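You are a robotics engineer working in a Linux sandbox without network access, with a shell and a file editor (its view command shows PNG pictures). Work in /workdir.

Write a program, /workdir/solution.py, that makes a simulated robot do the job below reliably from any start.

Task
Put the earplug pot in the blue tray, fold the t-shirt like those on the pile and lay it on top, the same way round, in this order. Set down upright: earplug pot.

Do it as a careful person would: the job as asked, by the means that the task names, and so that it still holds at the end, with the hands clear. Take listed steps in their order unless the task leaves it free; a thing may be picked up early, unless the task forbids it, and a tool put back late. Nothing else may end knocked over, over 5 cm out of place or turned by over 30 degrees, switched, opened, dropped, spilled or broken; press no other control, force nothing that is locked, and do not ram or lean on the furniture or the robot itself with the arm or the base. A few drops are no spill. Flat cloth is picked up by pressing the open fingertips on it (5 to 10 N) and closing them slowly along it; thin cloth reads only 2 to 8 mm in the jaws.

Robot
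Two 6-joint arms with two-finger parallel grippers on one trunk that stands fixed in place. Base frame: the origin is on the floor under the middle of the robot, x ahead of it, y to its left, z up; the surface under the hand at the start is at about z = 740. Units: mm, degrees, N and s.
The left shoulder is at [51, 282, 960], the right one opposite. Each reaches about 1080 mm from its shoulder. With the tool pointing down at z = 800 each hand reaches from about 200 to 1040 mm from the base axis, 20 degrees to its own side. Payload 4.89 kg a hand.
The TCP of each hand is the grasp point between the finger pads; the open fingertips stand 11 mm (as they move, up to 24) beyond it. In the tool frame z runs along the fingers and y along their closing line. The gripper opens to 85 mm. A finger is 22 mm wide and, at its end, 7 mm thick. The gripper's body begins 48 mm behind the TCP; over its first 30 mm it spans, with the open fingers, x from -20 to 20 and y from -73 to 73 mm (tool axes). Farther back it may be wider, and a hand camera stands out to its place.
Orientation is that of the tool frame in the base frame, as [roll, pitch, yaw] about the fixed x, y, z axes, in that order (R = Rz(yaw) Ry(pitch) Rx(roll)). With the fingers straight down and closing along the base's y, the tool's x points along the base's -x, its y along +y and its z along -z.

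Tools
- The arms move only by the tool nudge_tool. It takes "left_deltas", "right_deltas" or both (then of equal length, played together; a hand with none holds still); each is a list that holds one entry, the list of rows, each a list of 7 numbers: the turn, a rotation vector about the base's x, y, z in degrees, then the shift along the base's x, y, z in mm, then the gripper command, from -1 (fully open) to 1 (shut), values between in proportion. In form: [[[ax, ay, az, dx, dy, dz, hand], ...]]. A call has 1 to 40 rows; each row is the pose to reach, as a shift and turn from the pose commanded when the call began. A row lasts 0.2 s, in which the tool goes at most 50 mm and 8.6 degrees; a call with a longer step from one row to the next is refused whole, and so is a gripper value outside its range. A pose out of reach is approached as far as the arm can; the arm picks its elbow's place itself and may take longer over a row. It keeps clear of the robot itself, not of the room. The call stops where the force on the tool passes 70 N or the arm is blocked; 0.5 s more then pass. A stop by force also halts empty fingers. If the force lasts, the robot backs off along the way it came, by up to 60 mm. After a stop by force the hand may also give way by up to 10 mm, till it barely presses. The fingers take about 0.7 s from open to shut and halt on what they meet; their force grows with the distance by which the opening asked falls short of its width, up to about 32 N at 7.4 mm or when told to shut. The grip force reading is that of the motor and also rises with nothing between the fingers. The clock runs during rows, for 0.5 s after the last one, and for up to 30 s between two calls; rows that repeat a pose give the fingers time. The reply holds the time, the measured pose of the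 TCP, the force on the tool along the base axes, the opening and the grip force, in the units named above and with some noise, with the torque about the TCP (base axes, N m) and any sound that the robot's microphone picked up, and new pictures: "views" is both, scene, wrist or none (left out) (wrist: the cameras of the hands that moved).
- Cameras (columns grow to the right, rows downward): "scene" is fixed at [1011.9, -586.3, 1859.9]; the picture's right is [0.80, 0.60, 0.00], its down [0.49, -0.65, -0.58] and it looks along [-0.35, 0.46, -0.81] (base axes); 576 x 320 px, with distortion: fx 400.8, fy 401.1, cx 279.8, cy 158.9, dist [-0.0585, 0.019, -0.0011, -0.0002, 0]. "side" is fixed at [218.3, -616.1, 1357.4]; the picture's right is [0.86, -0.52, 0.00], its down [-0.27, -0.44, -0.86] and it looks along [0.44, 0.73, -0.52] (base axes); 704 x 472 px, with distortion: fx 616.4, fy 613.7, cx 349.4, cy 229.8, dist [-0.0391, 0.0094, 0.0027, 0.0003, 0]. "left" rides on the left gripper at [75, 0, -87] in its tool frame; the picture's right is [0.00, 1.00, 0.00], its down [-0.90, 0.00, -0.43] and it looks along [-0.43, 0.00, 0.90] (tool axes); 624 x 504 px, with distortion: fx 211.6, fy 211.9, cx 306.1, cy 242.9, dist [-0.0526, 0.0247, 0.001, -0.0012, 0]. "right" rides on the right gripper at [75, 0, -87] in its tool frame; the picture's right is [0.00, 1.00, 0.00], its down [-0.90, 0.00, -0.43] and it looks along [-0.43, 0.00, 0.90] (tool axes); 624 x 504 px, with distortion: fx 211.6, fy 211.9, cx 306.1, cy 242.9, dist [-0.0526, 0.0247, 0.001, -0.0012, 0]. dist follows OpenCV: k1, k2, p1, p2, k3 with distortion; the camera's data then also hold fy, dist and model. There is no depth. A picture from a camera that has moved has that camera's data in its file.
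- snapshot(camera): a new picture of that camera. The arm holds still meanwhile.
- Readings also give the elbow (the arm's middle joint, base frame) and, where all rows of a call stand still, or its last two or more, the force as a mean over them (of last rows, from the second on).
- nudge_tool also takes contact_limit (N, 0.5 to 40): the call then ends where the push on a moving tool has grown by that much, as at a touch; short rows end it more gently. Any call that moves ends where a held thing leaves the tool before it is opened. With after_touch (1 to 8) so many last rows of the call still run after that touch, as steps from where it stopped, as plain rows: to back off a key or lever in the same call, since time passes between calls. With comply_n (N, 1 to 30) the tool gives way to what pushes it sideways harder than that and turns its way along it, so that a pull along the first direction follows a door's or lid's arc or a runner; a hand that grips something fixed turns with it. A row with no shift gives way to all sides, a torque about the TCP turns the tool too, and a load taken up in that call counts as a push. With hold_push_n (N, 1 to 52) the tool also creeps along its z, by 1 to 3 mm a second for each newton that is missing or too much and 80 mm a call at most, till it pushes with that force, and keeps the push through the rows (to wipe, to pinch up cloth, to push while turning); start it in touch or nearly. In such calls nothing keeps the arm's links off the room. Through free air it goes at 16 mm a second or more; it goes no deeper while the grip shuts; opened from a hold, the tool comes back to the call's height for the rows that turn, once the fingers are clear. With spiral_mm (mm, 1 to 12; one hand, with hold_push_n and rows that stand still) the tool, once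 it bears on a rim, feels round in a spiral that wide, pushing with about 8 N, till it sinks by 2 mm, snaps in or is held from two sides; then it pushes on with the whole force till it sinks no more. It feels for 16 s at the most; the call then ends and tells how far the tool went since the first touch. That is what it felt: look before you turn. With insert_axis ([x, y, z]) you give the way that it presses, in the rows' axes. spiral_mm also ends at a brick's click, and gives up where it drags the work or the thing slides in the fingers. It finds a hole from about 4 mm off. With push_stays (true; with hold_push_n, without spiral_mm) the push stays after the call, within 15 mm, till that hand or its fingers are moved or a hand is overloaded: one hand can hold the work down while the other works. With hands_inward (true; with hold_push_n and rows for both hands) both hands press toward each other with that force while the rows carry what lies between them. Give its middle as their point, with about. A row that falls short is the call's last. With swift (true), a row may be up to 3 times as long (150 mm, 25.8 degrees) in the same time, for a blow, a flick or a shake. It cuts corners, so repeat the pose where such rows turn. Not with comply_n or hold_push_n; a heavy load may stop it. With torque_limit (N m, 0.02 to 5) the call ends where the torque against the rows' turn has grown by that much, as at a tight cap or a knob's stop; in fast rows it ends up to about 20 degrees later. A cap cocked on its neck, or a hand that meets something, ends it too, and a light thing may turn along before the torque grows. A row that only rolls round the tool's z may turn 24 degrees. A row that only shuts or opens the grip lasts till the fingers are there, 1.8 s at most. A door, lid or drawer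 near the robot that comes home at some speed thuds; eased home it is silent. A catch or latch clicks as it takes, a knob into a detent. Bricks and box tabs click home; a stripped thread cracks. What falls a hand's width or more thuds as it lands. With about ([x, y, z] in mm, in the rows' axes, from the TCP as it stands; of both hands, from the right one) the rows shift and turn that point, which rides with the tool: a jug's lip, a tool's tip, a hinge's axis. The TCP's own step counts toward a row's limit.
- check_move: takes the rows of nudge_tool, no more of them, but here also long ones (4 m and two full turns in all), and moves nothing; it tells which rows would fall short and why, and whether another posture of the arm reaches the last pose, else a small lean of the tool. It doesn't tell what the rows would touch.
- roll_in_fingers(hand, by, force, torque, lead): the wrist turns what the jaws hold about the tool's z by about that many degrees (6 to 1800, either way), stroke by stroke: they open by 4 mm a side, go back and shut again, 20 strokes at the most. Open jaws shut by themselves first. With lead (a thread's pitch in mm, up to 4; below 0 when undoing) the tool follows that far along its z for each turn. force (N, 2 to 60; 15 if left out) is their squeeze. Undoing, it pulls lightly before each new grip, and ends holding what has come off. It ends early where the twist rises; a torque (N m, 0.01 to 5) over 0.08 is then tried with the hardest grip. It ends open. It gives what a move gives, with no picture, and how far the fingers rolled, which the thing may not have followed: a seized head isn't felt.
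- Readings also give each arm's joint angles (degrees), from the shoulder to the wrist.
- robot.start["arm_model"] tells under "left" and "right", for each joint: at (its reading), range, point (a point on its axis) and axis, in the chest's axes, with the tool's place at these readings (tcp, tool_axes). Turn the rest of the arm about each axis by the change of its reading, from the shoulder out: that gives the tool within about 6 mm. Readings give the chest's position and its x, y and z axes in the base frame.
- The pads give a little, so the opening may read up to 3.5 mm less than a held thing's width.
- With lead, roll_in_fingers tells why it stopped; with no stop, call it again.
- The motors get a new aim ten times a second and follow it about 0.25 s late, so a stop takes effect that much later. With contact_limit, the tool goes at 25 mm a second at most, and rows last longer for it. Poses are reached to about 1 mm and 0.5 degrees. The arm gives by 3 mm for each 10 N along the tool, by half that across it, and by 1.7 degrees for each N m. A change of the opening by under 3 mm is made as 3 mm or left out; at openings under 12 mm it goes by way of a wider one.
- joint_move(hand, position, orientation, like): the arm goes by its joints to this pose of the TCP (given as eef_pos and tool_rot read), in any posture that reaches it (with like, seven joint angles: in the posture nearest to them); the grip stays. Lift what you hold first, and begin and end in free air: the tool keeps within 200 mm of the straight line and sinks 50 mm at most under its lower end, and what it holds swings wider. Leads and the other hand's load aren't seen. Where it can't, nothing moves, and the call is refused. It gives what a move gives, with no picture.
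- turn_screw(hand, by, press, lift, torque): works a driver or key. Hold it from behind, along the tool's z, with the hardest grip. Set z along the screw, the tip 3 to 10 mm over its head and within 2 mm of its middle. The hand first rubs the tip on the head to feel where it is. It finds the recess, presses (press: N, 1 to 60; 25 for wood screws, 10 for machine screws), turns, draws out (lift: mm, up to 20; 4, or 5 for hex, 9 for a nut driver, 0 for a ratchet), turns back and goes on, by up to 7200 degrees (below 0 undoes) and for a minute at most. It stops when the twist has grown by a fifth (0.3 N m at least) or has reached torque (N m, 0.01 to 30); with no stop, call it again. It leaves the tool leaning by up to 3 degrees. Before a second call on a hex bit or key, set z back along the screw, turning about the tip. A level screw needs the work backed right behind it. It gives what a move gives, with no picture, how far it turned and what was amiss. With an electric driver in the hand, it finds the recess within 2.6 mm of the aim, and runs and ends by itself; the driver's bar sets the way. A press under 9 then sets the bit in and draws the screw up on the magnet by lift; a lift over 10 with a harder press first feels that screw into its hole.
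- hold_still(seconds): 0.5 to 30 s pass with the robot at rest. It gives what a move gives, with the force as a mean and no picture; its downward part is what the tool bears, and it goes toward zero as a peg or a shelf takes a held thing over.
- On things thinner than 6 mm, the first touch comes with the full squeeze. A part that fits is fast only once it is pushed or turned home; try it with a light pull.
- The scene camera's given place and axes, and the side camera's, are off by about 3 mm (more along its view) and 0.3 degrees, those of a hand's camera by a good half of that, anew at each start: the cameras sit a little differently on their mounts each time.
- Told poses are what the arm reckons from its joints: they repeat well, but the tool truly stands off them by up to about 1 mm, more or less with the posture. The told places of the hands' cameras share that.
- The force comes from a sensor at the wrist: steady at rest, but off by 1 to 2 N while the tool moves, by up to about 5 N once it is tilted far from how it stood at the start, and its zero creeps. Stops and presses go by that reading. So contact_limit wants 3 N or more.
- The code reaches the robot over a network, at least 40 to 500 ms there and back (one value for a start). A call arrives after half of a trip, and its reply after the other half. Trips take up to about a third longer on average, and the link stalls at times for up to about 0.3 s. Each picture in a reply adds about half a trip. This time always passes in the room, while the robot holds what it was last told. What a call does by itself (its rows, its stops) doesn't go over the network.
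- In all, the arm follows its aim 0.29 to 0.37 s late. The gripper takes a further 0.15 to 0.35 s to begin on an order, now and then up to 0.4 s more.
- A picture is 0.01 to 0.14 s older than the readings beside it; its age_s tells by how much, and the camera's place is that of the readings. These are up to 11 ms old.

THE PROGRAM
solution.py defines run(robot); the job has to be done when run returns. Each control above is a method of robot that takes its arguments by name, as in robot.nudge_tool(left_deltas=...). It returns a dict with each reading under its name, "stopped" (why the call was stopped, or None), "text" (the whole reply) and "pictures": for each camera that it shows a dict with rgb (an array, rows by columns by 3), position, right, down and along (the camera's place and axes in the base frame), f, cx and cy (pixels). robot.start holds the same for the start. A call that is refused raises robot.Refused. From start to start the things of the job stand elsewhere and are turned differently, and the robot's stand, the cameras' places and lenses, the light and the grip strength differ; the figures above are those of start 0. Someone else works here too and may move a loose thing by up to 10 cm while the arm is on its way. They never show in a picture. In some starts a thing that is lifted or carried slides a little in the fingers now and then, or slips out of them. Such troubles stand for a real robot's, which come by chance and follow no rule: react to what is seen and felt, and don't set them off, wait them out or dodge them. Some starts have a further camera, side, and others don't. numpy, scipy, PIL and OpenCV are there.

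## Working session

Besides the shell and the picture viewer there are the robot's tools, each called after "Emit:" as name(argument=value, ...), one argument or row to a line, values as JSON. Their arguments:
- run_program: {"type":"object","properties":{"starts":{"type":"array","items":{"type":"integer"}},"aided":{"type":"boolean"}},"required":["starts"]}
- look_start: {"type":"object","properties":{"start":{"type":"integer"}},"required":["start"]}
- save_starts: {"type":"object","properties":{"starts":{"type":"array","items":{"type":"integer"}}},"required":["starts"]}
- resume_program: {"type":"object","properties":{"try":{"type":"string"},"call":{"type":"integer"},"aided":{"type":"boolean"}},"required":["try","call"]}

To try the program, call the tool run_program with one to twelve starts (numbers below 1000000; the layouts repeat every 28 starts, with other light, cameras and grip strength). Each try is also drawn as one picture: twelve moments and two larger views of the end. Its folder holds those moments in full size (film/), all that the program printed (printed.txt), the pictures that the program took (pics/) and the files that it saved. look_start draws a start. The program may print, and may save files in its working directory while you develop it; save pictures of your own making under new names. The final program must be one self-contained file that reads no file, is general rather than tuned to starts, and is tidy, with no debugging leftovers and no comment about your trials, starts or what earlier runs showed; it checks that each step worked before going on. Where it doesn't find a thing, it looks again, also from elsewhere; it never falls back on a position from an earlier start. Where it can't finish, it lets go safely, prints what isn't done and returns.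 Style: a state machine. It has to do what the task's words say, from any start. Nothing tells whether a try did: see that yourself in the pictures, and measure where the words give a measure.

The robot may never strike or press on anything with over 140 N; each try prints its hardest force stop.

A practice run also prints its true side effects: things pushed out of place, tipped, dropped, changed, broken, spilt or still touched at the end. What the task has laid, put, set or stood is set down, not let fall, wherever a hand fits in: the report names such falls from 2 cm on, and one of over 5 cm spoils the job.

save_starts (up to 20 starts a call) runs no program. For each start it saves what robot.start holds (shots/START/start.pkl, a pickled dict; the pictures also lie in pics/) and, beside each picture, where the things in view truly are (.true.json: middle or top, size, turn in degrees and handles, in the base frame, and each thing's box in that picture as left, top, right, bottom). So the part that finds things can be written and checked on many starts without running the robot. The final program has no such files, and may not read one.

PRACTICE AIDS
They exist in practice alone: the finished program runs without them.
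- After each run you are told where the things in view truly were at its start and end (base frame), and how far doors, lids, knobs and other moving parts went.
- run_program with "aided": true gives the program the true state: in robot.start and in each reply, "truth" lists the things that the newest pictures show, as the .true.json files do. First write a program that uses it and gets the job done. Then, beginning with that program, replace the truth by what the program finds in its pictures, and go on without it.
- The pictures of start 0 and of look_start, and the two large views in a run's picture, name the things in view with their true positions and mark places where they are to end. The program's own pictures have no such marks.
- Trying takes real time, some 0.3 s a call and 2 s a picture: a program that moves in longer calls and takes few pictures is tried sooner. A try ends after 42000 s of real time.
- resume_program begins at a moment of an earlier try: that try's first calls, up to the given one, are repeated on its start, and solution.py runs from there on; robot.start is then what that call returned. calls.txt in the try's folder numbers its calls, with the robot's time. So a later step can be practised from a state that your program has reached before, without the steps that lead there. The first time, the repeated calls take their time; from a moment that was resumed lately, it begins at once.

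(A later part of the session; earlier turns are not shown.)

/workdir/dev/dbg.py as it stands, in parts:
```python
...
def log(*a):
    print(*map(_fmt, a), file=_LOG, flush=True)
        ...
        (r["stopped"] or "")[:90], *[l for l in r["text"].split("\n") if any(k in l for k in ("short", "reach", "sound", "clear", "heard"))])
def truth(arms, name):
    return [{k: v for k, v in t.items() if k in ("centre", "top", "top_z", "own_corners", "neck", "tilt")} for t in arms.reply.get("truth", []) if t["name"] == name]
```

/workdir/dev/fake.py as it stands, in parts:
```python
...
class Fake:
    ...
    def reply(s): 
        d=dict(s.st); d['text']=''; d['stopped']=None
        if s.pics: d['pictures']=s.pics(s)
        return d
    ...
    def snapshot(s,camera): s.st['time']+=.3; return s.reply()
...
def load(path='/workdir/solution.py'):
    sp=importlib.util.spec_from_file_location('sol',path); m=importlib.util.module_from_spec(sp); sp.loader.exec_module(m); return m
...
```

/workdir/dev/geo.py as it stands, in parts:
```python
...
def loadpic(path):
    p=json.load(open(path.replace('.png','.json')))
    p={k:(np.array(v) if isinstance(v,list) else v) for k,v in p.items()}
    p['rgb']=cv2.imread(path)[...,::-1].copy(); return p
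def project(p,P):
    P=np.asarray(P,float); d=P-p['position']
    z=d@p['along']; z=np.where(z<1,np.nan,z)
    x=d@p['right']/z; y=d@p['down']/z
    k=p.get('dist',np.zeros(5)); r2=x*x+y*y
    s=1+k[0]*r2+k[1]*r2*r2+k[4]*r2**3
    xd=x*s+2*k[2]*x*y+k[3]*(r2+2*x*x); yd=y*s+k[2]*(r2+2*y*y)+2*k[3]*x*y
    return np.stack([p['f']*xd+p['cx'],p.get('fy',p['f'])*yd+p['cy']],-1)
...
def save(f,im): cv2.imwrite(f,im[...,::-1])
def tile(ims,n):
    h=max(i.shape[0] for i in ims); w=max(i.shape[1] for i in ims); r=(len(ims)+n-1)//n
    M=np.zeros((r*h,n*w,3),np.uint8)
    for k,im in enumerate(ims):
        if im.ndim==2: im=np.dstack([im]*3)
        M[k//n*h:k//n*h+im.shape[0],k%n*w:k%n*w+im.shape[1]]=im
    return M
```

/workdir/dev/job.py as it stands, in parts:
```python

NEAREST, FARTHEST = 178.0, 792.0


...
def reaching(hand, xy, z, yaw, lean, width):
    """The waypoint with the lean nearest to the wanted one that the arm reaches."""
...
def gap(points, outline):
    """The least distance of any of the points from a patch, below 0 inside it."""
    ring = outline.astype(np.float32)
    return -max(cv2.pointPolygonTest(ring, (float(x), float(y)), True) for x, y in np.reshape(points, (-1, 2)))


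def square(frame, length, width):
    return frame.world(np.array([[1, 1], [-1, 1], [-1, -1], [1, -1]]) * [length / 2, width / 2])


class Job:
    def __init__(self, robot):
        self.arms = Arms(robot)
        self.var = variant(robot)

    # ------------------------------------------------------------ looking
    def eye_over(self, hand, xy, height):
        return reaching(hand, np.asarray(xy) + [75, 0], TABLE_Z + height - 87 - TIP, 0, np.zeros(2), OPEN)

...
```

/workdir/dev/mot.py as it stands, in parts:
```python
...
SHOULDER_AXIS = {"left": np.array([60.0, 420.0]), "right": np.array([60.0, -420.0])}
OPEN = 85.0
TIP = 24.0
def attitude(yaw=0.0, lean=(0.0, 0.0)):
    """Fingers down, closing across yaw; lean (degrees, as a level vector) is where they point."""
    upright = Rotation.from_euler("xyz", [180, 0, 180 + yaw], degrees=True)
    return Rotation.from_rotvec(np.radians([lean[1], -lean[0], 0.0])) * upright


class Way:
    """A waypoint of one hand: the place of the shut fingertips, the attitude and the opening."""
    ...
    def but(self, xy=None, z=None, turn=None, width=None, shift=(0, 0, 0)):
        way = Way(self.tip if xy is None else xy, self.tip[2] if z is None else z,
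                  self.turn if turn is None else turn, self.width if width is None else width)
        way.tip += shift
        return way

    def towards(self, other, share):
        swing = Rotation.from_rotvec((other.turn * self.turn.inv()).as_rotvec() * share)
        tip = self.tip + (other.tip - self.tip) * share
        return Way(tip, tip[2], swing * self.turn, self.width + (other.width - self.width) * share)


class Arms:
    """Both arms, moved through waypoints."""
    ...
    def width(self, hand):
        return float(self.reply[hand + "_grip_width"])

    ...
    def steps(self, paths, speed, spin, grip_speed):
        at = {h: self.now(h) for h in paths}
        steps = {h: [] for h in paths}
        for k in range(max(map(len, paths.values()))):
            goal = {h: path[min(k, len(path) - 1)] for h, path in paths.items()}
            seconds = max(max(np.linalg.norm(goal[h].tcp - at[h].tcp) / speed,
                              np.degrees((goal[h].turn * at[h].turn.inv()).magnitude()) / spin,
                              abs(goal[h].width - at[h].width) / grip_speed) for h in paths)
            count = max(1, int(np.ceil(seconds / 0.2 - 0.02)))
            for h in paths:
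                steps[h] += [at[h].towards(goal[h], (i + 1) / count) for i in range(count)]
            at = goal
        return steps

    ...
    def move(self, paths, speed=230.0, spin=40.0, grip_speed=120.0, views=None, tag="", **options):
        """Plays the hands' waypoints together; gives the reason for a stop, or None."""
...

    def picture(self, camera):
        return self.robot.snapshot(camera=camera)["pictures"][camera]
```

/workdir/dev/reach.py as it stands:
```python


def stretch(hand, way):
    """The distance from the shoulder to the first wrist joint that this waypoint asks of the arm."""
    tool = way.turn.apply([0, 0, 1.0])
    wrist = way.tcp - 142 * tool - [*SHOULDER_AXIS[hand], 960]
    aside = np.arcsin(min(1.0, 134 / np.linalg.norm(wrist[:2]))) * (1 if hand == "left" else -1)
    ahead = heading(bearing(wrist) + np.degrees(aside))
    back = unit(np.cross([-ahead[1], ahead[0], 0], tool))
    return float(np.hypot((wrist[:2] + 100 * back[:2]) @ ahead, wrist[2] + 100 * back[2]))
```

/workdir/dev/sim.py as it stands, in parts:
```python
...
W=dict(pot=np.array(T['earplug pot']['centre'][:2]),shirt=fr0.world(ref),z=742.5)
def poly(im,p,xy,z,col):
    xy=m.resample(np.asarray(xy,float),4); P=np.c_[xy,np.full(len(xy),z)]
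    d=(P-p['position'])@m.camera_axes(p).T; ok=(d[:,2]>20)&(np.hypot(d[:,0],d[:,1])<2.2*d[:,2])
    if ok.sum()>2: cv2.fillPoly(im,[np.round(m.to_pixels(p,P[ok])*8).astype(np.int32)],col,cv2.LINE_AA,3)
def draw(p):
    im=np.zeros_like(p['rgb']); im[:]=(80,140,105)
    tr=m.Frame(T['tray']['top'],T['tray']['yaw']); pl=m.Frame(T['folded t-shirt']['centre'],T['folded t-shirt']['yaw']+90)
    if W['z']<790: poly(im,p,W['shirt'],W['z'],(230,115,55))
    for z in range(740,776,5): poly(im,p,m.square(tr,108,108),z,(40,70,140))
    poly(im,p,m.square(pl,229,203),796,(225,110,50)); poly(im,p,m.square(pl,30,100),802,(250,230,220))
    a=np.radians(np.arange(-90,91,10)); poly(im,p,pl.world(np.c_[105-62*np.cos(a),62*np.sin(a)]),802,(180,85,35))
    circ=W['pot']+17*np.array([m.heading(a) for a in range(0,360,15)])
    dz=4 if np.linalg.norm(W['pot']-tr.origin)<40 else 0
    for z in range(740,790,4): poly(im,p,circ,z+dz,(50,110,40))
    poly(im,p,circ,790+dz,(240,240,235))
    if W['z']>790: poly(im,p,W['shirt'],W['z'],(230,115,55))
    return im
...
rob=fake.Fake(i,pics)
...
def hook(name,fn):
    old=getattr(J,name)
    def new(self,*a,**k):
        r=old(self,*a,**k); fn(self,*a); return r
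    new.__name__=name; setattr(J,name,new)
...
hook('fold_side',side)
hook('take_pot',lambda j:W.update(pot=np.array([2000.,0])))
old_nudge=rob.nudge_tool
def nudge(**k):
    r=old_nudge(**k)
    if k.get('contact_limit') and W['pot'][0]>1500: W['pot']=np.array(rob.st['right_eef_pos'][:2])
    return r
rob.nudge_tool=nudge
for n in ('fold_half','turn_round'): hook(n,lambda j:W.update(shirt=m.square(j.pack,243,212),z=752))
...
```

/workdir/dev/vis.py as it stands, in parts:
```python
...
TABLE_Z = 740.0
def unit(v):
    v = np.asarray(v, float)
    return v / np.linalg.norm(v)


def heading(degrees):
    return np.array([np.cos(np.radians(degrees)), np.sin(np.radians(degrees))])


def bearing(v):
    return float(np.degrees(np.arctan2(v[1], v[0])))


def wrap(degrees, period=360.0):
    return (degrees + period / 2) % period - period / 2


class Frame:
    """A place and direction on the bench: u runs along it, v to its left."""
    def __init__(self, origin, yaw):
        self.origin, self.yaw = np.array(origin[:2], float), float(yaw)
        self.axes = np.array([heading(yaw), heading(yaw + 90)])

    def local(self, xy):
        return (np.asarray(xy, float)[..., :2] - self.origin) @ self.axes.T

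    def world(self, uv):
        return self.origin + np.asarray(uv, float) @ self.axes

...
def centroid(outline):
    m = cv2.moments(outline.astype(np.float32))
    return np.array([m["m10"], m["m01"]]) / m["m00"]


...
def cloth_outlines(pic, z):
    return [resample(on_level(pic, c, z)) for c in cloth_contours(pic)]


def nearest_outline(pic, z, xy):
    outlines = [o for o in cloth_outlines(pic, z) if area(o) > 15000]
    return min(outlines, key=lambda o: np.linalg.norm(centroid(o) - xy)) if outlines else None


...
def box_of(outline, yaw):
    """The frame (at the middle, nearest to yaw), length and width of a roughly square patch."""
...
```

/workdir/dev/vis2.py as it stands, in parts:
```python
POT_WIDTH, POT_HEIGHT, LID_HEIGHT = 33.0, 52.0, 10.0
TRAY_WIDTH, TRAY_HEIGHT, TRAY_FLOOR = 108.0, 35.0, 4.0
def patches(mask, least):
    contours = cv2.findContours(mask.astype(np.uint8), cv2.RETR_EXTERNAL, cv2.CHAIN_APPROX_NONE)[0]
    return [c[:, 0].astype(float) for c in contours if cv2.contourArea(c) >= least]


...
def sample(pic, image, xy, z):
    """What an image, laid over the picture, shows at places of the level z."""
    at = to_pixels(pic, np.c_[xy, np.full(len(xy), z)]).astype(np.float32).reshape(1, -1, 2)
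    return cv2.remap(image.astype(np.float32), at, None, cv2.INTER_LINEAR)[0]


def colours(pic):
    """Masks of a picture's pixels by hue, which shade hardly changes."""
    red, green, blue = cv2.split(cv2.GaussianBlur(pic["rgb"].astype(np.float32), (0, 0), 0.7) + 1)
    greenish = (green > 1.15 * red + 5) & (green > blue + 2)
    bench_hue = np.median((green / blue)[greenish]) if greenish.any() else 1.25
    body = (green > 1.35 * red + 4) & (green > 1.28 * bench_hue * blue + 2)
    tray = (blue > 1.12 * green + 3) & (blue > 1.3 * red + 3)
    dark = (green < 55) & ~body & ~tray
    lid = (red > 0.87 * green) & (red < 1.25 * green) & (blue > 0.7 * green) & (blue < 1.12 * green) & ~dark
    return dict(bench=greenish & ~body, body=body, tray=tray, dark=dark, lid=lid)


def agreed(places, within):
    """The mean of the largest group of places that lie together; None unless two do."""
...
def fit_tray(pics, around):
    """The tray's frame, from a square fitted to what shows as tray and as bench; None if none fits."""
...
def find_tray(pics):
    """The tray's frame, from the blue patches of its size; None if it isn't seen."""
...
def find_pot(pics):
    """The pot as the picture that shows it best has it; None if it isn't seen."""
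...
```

```bash
cd /workdir/dev; python3 - <<'E'
from geo import *
exec(open('vis.py').read()+open('vis2.py').read())
ims=[];ms=[]
for s,n,xy in ((1,'014_right',(702,-204)),(4,'010_right',(819,-235)),(1,'016_right',(702,-204)),(4,'012_right',(819,-235)),(1,'016_scene',(702,-204)),(4,'012_scene',(819,-235))):
    p=loadpic(f'/workdir/runs/006_start{s}/pics/{n}.png'); c=project(p,[*xy,780]).astype(int); r=45 if n[:3] in('014','010') else 22
    w=np.s_[c[1]-r:c[1]+r,c[0]-r:c[0]+r]; m=colours(p)
    M=np.zeros_like(p['rgb']); M[m['bench']]=(0,120,120); M[m['tray']]=(0,0,255); M[m['body']]=(0,255,0); M[m['lid']]=255; M[m['dark']]=70
    ims.append(cv2.resize(p['rgb'][w],(270,270),interpolation=cv2.INTER_NEAREST)); ms.append(cv2.resize(M[w],(270,270),interpolation=cv2.INTER_NEAREST))
    toward=unit(p['position'][:2]-xy)
    print([sample(p,p['rgb'],np.array([xy+16*toward]),z)[0].round().tolist() for z in (750,765,780)],sample(p,p['rgb'],np.array([xy+np.array([0,12])]),796)[0].round())
save('o.png',tile(ims+ms,6))
E
```

```text
[[26.0, 53.0, 49.0], [31.0, 65.0, 51.0], [146.0, 136.0, 133.0]] [151. 138. 122.]
[[18.0, 44.0, 45.0], [24.0, 57.0, 50.0], [112.0, 121.0, 122.0]] [165. 163. 158.]
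[[27.0, 58.0, 36.0], [35.0, 72.0, 41.0], [173.0, 167.0, 156.0]] [255. 255. 243.]
[[27.0, 62.0, 46.0], [29.0, 67.0, 38.0], [101.0, 118.0, 105.0]] [250. 249. 247.]
[[8.0, 18.0, 24.0], [11.0, 24.0, 26.0], [36.0, 42.0, 51.0]] [245. 232. 226.]
[[21.0, 35.0, 44.0], [11.0, 31.0, 35.0], [34.0, 49.0, 54.0]] [249. 245. 235.]
```

View /workdir/dev/o.png

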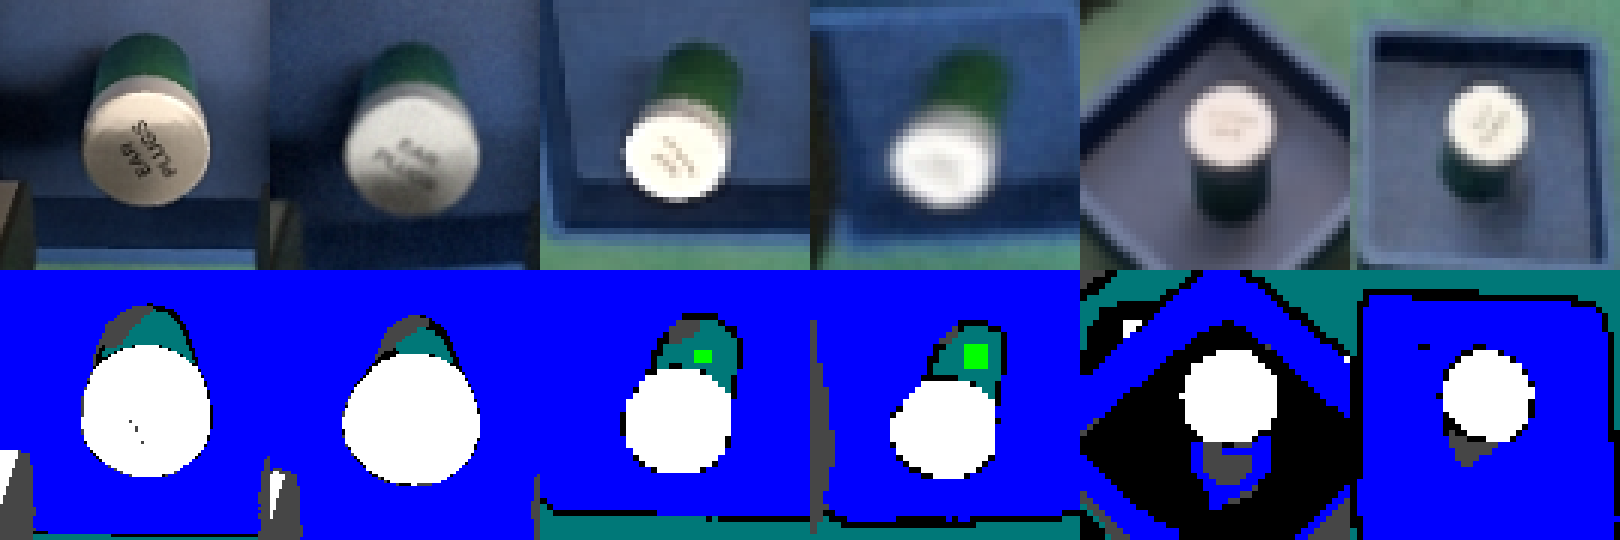

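```bash
cd /workdir/dev; python3 - <<'E'
s=open('vis2.py').read()
s=s.replace('''    body = (green > 1.35 * red + 4) & (green > 1.28 * bench_hue * blue + 2)
    tray = (blue > 1.12 * green + 3) & (blue > 1.3 * red + 3)
''','''    tray = (blue > 1.12 * green + 3) & (blue > 1.3 * red + 3)
    walled = np.zeros(tray.shape, np.uint8)
    for contour in patches(tray, 100):
        cv2.fillConvexPoly(walled, cv2.convexHull(contour.astype(np.int32)), 1)
    walled = (cv2.erode(walled, np.ones((5, 5), np.uint8)) > 0) & ~tray
    body = (green > 1.35 * red + 4) & ((green > 1.28 * bench_hue * blue + 2) | walled)
''')
open('vis2.py','w').write(s)
s=open('vis.py').read()
s=s.replace("np.array(origin[:2], float), float(yaw)","np.array(origin[:2], float), float(wrap(yaw))")
open('vis.py','w').write(s)
E
python3 t_pot.py | tail -16; grep -n "pot\|tray" /workdir/shots/0/pics/000_scene.true.json | head -5; python3 - <<'E'
import json,glob
for i in range(14):
    T={}
    for f in glob.glob(f'/workdir/shots/{i}/pics/*.true.json'):
        for t in json.load(open(f))['things']:
            if t['name']!='folded t-shirt' or t['centre'][2]>785: T[t['name']]=t
    g=lambda n:[round(x) for x in T[n].get('centre',T[n].get('top'))[:2]] if n in T else None
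    print(i,'pot',g('earplug pot'),'tray',g('blue tray'),'pile',g('folded t-shirt'),round(T['folded t-shirt']['yaw']+90),'hem',[round((a+b)/2) for a,b in zip(*T['small t-shirt']['own_corners'][:2])][:2],'carton',g('carton'),'pen',g('pen pot'))
print(T['carton'],T['pen pot'])
E
```

```text
13 scene:[0 2] right:[-3  3] left:[-2 -1] side:[0 1] tray [ 0. -0.] 0.07 0.18
13 (array([-32.1,  14.9]), None)
0 (array([-1. , -0.7]), None)
8 (array([-2. , -2.6]), None)
10 (array([0., 2.]), None)
1 (array([-3.5,  2.1]), None)
4 (array([-1. ,  1.2]), None)
1 014 (array([-1.5,  1.8]), None)
4 010 (array([0.2, 1.9]), None)
1 016 (array([-1.7,  0.9]), None)
4 012 (array([ 1.7, -1.6]), None)
1 008 [array([-8.,  2.]), array([-2.,  2.])]
1 009 [array([-5.,  2.]), array([-2.,  2.])]
1 010 [array([-5.,  2.]), array([-2.,  2.])]
1 011 [array([-8.,  2.]), array([0., 2.])]
4 007 [array([-2.,  2.]), array([0., 0.])]
1:{"time_s": 0.0, "things": [{"name": "earplug pot", "centre": [800.0, -77.0, 766.0], "size": [34.0, 34.0, 52.0], "yaw": -107.0, "tilt": 0, "foot_top_z": [740.0, 792.0], "box": [319, 215, 331, 233]}, {"name": "tray", "top": [749.0, -209.0, 744.0], "size": [92.0, 92.0], "yaw": -67.0}, {"name": "small t-shirt", "centre": [587.0, 254.0, 742.0], "corners": [[732.0, -11.0, 743.0], [695.0, 537.0, 743.0], [316.0, 419.0, 742.0], [340.0, 55.0, 742.0]], "top_z": 747.0, "own_corners": [[340.0, 55.0, 742.0], [316.0, 419.0, 742.0], [695.0, 537.0, 743.0], [732.0, -11.0, 743.0]], "lies_open": 1.0, "neck": [810.0, 270.0, 742.0], "box": [239, 72, 393, 201]}, {"name": "folded t-shirt", "centre": [497.0, -256.0, 792.0], "size": [215.0, 244.0, 21.0], "yaw": -84.0, "tilt": 0, "foot_top_z": [781.0, 802.0], "box": [161, 172, 257, 252]}, {"name": "folded t-shirt", "centre": [504.0, -244.0, 771.0], "size": [215.0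, 244.0, 21.0], "yaw": -83.0, "tilt": 0, "foot_top_z": [759.0, 783.0], "box": [164, 197, 258, 253]}, {"name": "folded t-shirt", "centre": [499.0, -253.0, 750.0], "size": [215.0, 244.0, 21.0], "yaw": -85.0, "tilt": 0, "foot_top_z": [738.0, 762.0], "box": [163, 210, 257, 257]}, {"name": "blue tray", "centre": [749.0, -209.0, 757.0], "size": [108.0, 108.0, 35.0], "yaw": -67.0, "tilt": 0, "foot_top_z": [740.0, 775.0], "box": [263, 226, 308, 272]}]}
0 pot [800, -77] tray [749, -209] pile [497, -256] 6 hem [328, 237] carton None pen None
1 pot [820, -6] tray [698, -205] pile [482, -114] -1 hem [420, 367] carton [1000, -250] pen None
2 pot [733, -162] tray [772, -320] pile [511, -250] -1 hem [378, 222] carton None pen None
3 pot [638, -101] tray [863, -170] pile [521, -281] 5 hem [426, 247] carton [1050, -400] pen None
4 pot [803, -99] tray [819, -235] pile [547, -110] -3 hem [410, 296] carton None pen None
5 pot [928, -233] tray [754, -304] pile [520, -308] 2 hem [374, 192] carton None pen None
6 pot [853, -108] tray [770, -310] pile [528, -282] 5 hem [450, 214] carton None pen None
7 pot [898, -224] tray [803, -370] pile [578, -292] -2 hem [444, 138] carton None pen None
8 pot [739, 54] tray None pile [645, -171] -12 hem [499, 300] carton None pen None
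9 pot [789, -69] tray [771, -194] pile [501, -198] -7 hem [336, 291] carton None pen None
10 pot [686, -187] tray [916, -151] pile [585, -369] -14 hem [426, 154] carton None pen None
11 pot [652, 11] tray [820, -202] pile [558, -166] 0 hem [442, 272] carton None pen None
12 pot [740, -71] tray [849, -263] pile [574, -233] -7 hem [424, 280] carton [1050, -350] pen None
13 pot [827, -234] tray [824, -369] pile [589, -362] -2 hem [429, 160] carton None pen NoneTraceback (most recent call last):
  File "<stdin>", line 9, in <module>
KeyError: 'carton'
```

```bash
cd /workdir/dev; cp job.py job_old.py; python3 - <<'E'
s=open('job_old.py').read()
head=s[:s.index("class Job:")]
open('job_0.py','w').write(head)
E
cat > job_a.py <<'E'
class Unfinished(Exception):
    pass


class Job:
    """The state machine: each state is a method that does one step, checks it and gives the next state."""

    def __init__(self, robot):
        self.arms = Arms(robot)
        self.var = variant(robot)
        self.pot = self.tray = self.pile = self.eye = None

    def eye_over(self, hand, xy, height):
        return reaching(hand, np.asarray(xy) + [75, 0], TABLE_Z + height - 87 - TIP, 0, np.zeros(2), OPEN)

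    def travel(self, goals, **options):
        """Moves free hands, rising first and sinking last."""
        clear = TABLE_Z + 100
        paths = {}
        for hand, goal in goals.items():
            now = self.arms.now(hand)
            paths[hand] = [now.but(z=max(now.tip[2], clear)), goal.but(z=max(goal.tip[2], clear)), goal]
        return self.arms.move(paths, **options)

    def look(self, xy, height, tag):
        goals = {"left": self.eye_over("left", xy, height), "right": self.eye_over("right", self.pile.origin - [30, 0], 420)}
        self.travel(goals, views="both", tag=tag)
        return self.arms.reply["pictures"]["left"]

    def search(self):
        """Gives the pictures at hand, then those from one lookout after another."""
        yield self.arms.pictures()
        for x, y in LOOKOUTS:
            self.travel({"left": self.eye_over("left", (x, y), 450), "right": self.eye_over("right", (x, -y), 450)}, views="both", tag="search")
            yield self.arms.pictures()

    def measure_pile(self):
        pics = self.arms.reply["pictures"]
        self.pile_top = TABLE_Z + 62
        outline = nearest_outline(pics["right"], self.pile_top - 6, self.pile.origin)
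        self.pile, length, width = box_of(outline, self.pile.yaw)
        self.pile_size = length, width
        self.pile_edge = square(self.pile, length + 24, width + 24)

    def survey(self):
        pics = self.arms.reply["pictures"]
        shirt = max(cloth_outlines(pics["left"], TABLE_Z + 3), key=area)
        self.pile = Frame(centroid(nearest_outline(pics["right"], TABLE_Z + 55, pics["right"]["position"][:2])), 0)
        self.eye = np.array([shirt[:, 0].max() - 310, centroid(shirt)[1]])
        self.look(self.eye, 520, "survey")
        self.measure_pile()
        return self.seek_pot

    def seek_pot(self):
        self.pot = self.tray = None
        for pics in self.search():
            self.pot, self.tray = self.pot or find_pot(pics), self.tray or find_tray(pics)
            if self.pot and self.tray:
                log("found", self.pot.xy, self.pot.lying, self.tray.origin)
                if self.pot.lying is not None:
                    raise Unfinished("the pot lies")
                if np.abs(self.tray.local(self.pot.xy)).max() < 34:
                    return self.look_shirt
                return self.aim_at_pot
        raise Unfinished("the earplug pot or the blue tray can't be found")

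    def pot_way(self, xy, z, width):
        """The right hand at the standing pot, whose foot is at (xy, z)."""
        if self.lean:
            radial = bearing(xy - SHOULDER_AXIS["right"])
            turn = attitude(radial, self.lean * heading(radial))
        else:
            def room(yaw):
                fingers = Frame(xy, yaw).world([(0, -60), (0, -40), (0, 40), (0, 60)])
                return min(gap(fingers, self.pile_edge), gap(fingers, square(self.tray, TRAY_WIDTH, TRAY_WIDTH)), 25) - 0.1 * abs(yaw)
            inside = np.linalg.norm(xy - self.tray.origin) < TRAY_WIDTH / 2
            turn = attitude(0 if inside else max(np.arange(-90, 91, 10.0), key=room))
        return Way(xy, z + 35, turn, width).along(18)

    def aim_at_pot(self):
        arms = self.arms
        for self.lean in (0, 15, 25, 35):
            if all(stretch("right", self.pot_way(xy, TABLE_Z + 60, 0)) < FARTHEST - 5 for xy in (self.pot.xy, self.tray.origin)):
                break
        for height in (70, 50):
            way = self.pot_way(self.pot.xy, TABLE_Z, 66).along(-height)
            if height == 70:
                self.travel({"right": way}, views="both", tag="over pot")
            else:
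                arms.move({"right": [way]}, speed=100, views="wrist", tag="aim")
            expected, self.pot = self.pot, find_pot(arms.pictures())
            if self.pot is None or self.pot.lying is not None:
                return self.seek_pot
            log("pot", self.pot.xy, "lean", self.lean)
            if np.linalg.norm(self.pot.xy - expected.xy) > (15 if height == 70 else 5):
                return self.aim_at_pot
        return self.grip_pot

    def grip_pot(self):
        arms = self.arms
        way = self.pot_way(self.pot.xy, TABLE_Z, 66)
        if not arms.move({"right": [way]}, speed=25, contact_limit=6, tag="round pot"):
            arms.move({"right": [way.but(width=POT_WIDTH - 6)] * 3}, grip_speed=60, tag="grip")
            if self.holds_pot():
                return self.carry_pot
        return self.leave_pot

    def holds_pot(self):
        return abs(self.arms.width("right") - POT_WIDTH) < 3.5

    def carry_pot(self):
        arms = self.arms
        line = np.linspace(self.pot.xy, self.tray.origin, 12)
        foot = 14 + (TABLE_Z + TRAY_HEIGHT if gap(line, self.pile_edge) > 35 else self.pile_top)
        path = [self.pot_way(self.pot.xy, foot, POT_WIDTH - 6).but(turn=arms.now("right").turn)]
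        for _ in range(5):
            path.append(self.pot_way(self.tray.origin, foot, POT_WIDTH - 6))
            if arms.move({"right": path}, speed=150, views="both", tag="over tray") or not self.holds_pot():
                break
            path, seen = [], fit_tray(arms.pictures(), self.tray.origin) or find_tray(arms.pictures())
            log("tray", seen and seen.origin)
            if seen:
                moved, self.tray = np.linalg.norm(seen.origin - self.tray.origin), seen
                if moved < 10:
                    return self.set_pot
        return self.set_pot if self.holds_pot() else self.leave_pot

    def set_pot(self):
        arms = self.arms
        arms.move({"right": [self.pot_way(self.tray.origin, TABLE_Z + TRAY_HEIGHT + 8, POT_WIDTH - 6)]}, speed=100, tag="aim")
        arms.move({"right": [self.pot_way(self.tray.origin, TABLE_Z - 8, POT_WIDTH - 6)]}, speed=25, contact_limit=4, tag="set")
        return self.leave_pot

    def leave_pot(self):
        now = self.arms.now("right")
        now = now.but(width=max(now.width, POT_WIDTH + 13))
        self.arms.move({"right": [now] * 4 + [now.along(-75)]}, speed=120, grip_speed=50, views="both", tag="let go")
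        return self.seek_pot

E
cat > job_p.py <<'E'
    def look_shirt(self):
        return None


def run(robot):
    job = Job(robot)
    state, n = job.survey, 0
    try:
        while state and n < 25:
            log("==", state.__name__); n += 1
            state = state()
    except Unfinished as why:
        print(why)
E
python3 - <<'E'
s=open('mot.py').read()
s=s.replace('''    def towards(self, other, share):''','''    def along(self, distance):
        return self.but(shift=self.turn.apply([0, 0, distance]))

    def towards(self, other, share):''')
s=s.replace('''            count = max(1, int(np.ceil(seconds / 0.2 - 0.02)))''','''            count = max(1, int(np.ceil(seconds / 0.2 - 0.02)))''')
s=s.replace('''    def picture(self, camera):
        return self.robot.snapshot(camera=camera)["pictures"][camera]
''','''    def pictures(self):
        return list(self.reply["pictures"].values())
''')
open('mot.py','w').write(s)
s=open('job_0.py').read()
s=s.replace("NEAREST, FARTHEST = 178.0, 792.0","NEAREST, FARTHEST = 178.0, 792.0\nLOOKOUTS = ((700, 200), (800, 350), (500, 300), (650, 550))")
open('job_0.py','w').write(s)
s=open('dbg.py').read()
s=s.replace('''def truth(arms, name):''','''    for t in r.get("truth", []):
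        if t["name"] in ("earplug pot", "blue tray", "folded t-shirt") and (t["name"][0] != "f" or t["centre"][2] > 785):
            v = [round(x) for x in t["centre"]] + [t.get("tilt")]
            if t["name"] not in _SEEN or np.abs(np.subtract(v, _SEEN[t["name"]])).max() > 1:
                log("      true", t["name"], v)
                _SEEN[t["name"]] = v
_SEEN = {}
def truth(arms, name):''')
open('dbg.py','w').write(s)
E
cat > build.sh <<'E'
cd /workdir/dev; cat vis.py vis2.py mot.py reach.py dbg.py var.py job_0.py job_a.py ${1:-job_b.py} > ../solution.py
E
cat > var.py <<'E'


def variant(robot):
    return {}
E
sh build.sh job_p.py; python3 - <<'E'
import re
s=open('sim.py').read()
s=s.replace("    old=getattr(J,name)\n","    if not hasattr(J,name): return\n    old=getattr(J,name)\n")
s=s.replace("hook('take_pot',lambda j:W.update(pot=np.array([2000.,0])))","hook('grip_pot',lambda j:W.update(pot=np.array([2000.,0])))")
s=s.replace("""W['pot']=np.array(rob.st['right_eef_pos'][:2])
""","""W['pot']=np.array(rob.st['right_eef_pos'][:2])
    if 'right_deltas' in k and abs(r['right_grip_width']-27)<1: r['right_grip_width']=33
""")
s=s.replace("for z in range(740,790,4): poly(im,p,circ,z+dz,(50,110,40))\n    poly(im,p,circ,790+dz,(240,240,235))","for z in range(740,793,2): poly(im,p,circ,z+dz,(50,110,40) if z<782 else (240,240,235))")
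open('sim.py','w').write(s)
E
for s in 5 10; do python3 sim.py $s; cut -c1-130 log.txt; done
```

```text
calls 9 time 20 cpu 0.9
== survey
  t=2.2 (0) survey: l [634,181,1149] d[0,0,0] s619 F[0.0,0.0,0.0] w85.0 g0.0 | r [589,-309,1049] d[0,0,0] s494 F[0.0,0.0,0.0] w85.
== seek_pot
found [928.2, -233.0] None [751.5, -303.9]
== aim_at_pot
  t=5.2 (0) over pot: r [928,-233,827] d[0,0,0] s779 F[0.0,0.0,0.0] w66.0 g0.0 
pot [927.3, -232.9] lean 0
  t=6.2 (0) aim: r [927,-233,807] d[0,0,0] s777 F[0.0,0.0,0.0] w66.0 g0.0 
pot [926.9, -233.2] lean 0
== grip_pot
  t=9.0 (0) round pot: r [927,-233,757] d[0,0,0] s777 F[0.0,0.0,0.0] w66.0 g0.0 
  t=11.0 (1) grip: r [927,-233,757] d[0,0,0] s777 F[0.0,0.0,0.0] w33.0 g0.0 
== carry_pot
  t=13.6 (1) over tray: r [752,-304,806] d[0,0,0] s588 F[0.0,0.0,0.0] w33.0 g0.0 
tray [754.0, -303.9]
== set_pot
  t=14.6 (1) aim: r [754,-304,800] d[0,0,0] s591 F[0.0,0.0,0.0] w33.0 g0.0 
  t=17.6 (1) set: r [754,-304,749] d[0,0,0] s592 F[0.0,0.0,0.0] w33.0 g0.0 
== leave_pot
  t=20.2 (1) let go: r [754,-304,824] d[0,0,0] s592 F[0.0,0.0,0.0] w46.0 g0.0 
== seek_pot
found [755.3, -303.9] None [754.0, -303.9]
== look_shirt
calls 9 time 20 cpu 0.9
== survey
  t=2.2 (0) survey: l [689,173,1149] d[0,0,0] s665 F[0.0,0.0,0.0] w85.0 g0.0 | r [615,-365,1049] d[0,0,0] s510 F[0.0,0.0,0.0] w85.
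== seek_pot
found [685.7, -185.9] None [917.0, -152.1]
== aim_at_pot
  t=4.6 (0) over pot: r [673,-191,825] d[0,0,0] s500 F[0.0,0.0,0.0] w66.0 g0.0 
pot [685.4, -187.0] lean 15
  t=5.6 (0) aim: r [678,-190,806] d[0,0,0] s505 F[0.0,0.0,0.0] w66.0 g0.0 
pot [685.0, -186.9] lean 15
== grip_pot
  t=8.4 (0) round pot: r [689,-185,758] d[0,0,0] s522 F[0.0,0.0,0.0] w66.0 g0.0 
  t=10.4 (1) grip: r [689,-185,758] d[0,0,0] s522 F[0.0,0.0,0.0] w33.0 g0.0 
== carry_pot
  t=13.2 (1) over tray: r [921,-151,807] d[0,0,0] s753 F[0.0,0.0,0.0] w33.0 g0.0 
tray [917.0, -149.6]
== set_pot
  t=14.2 (1) aim: r [921,-148,801] d[0,0,0] s754 F[0.0,0.0,0.0] w33.0 g0.0 
  t=17.2 (1) set: r [921,-148,750] d[0,0,0] s757 F[0.0,0.0,0.0] w33.0 g0.0 
== leave_pot
  t=19.8 (1) let go: r [903,-154,822] d[0,0,0] s734 F[0.0,0.0,0.0] w46.0 g0.0 
== seek_pot
found [917.4, -149.5] None [917.0, -149.6]
== look_shirt
```

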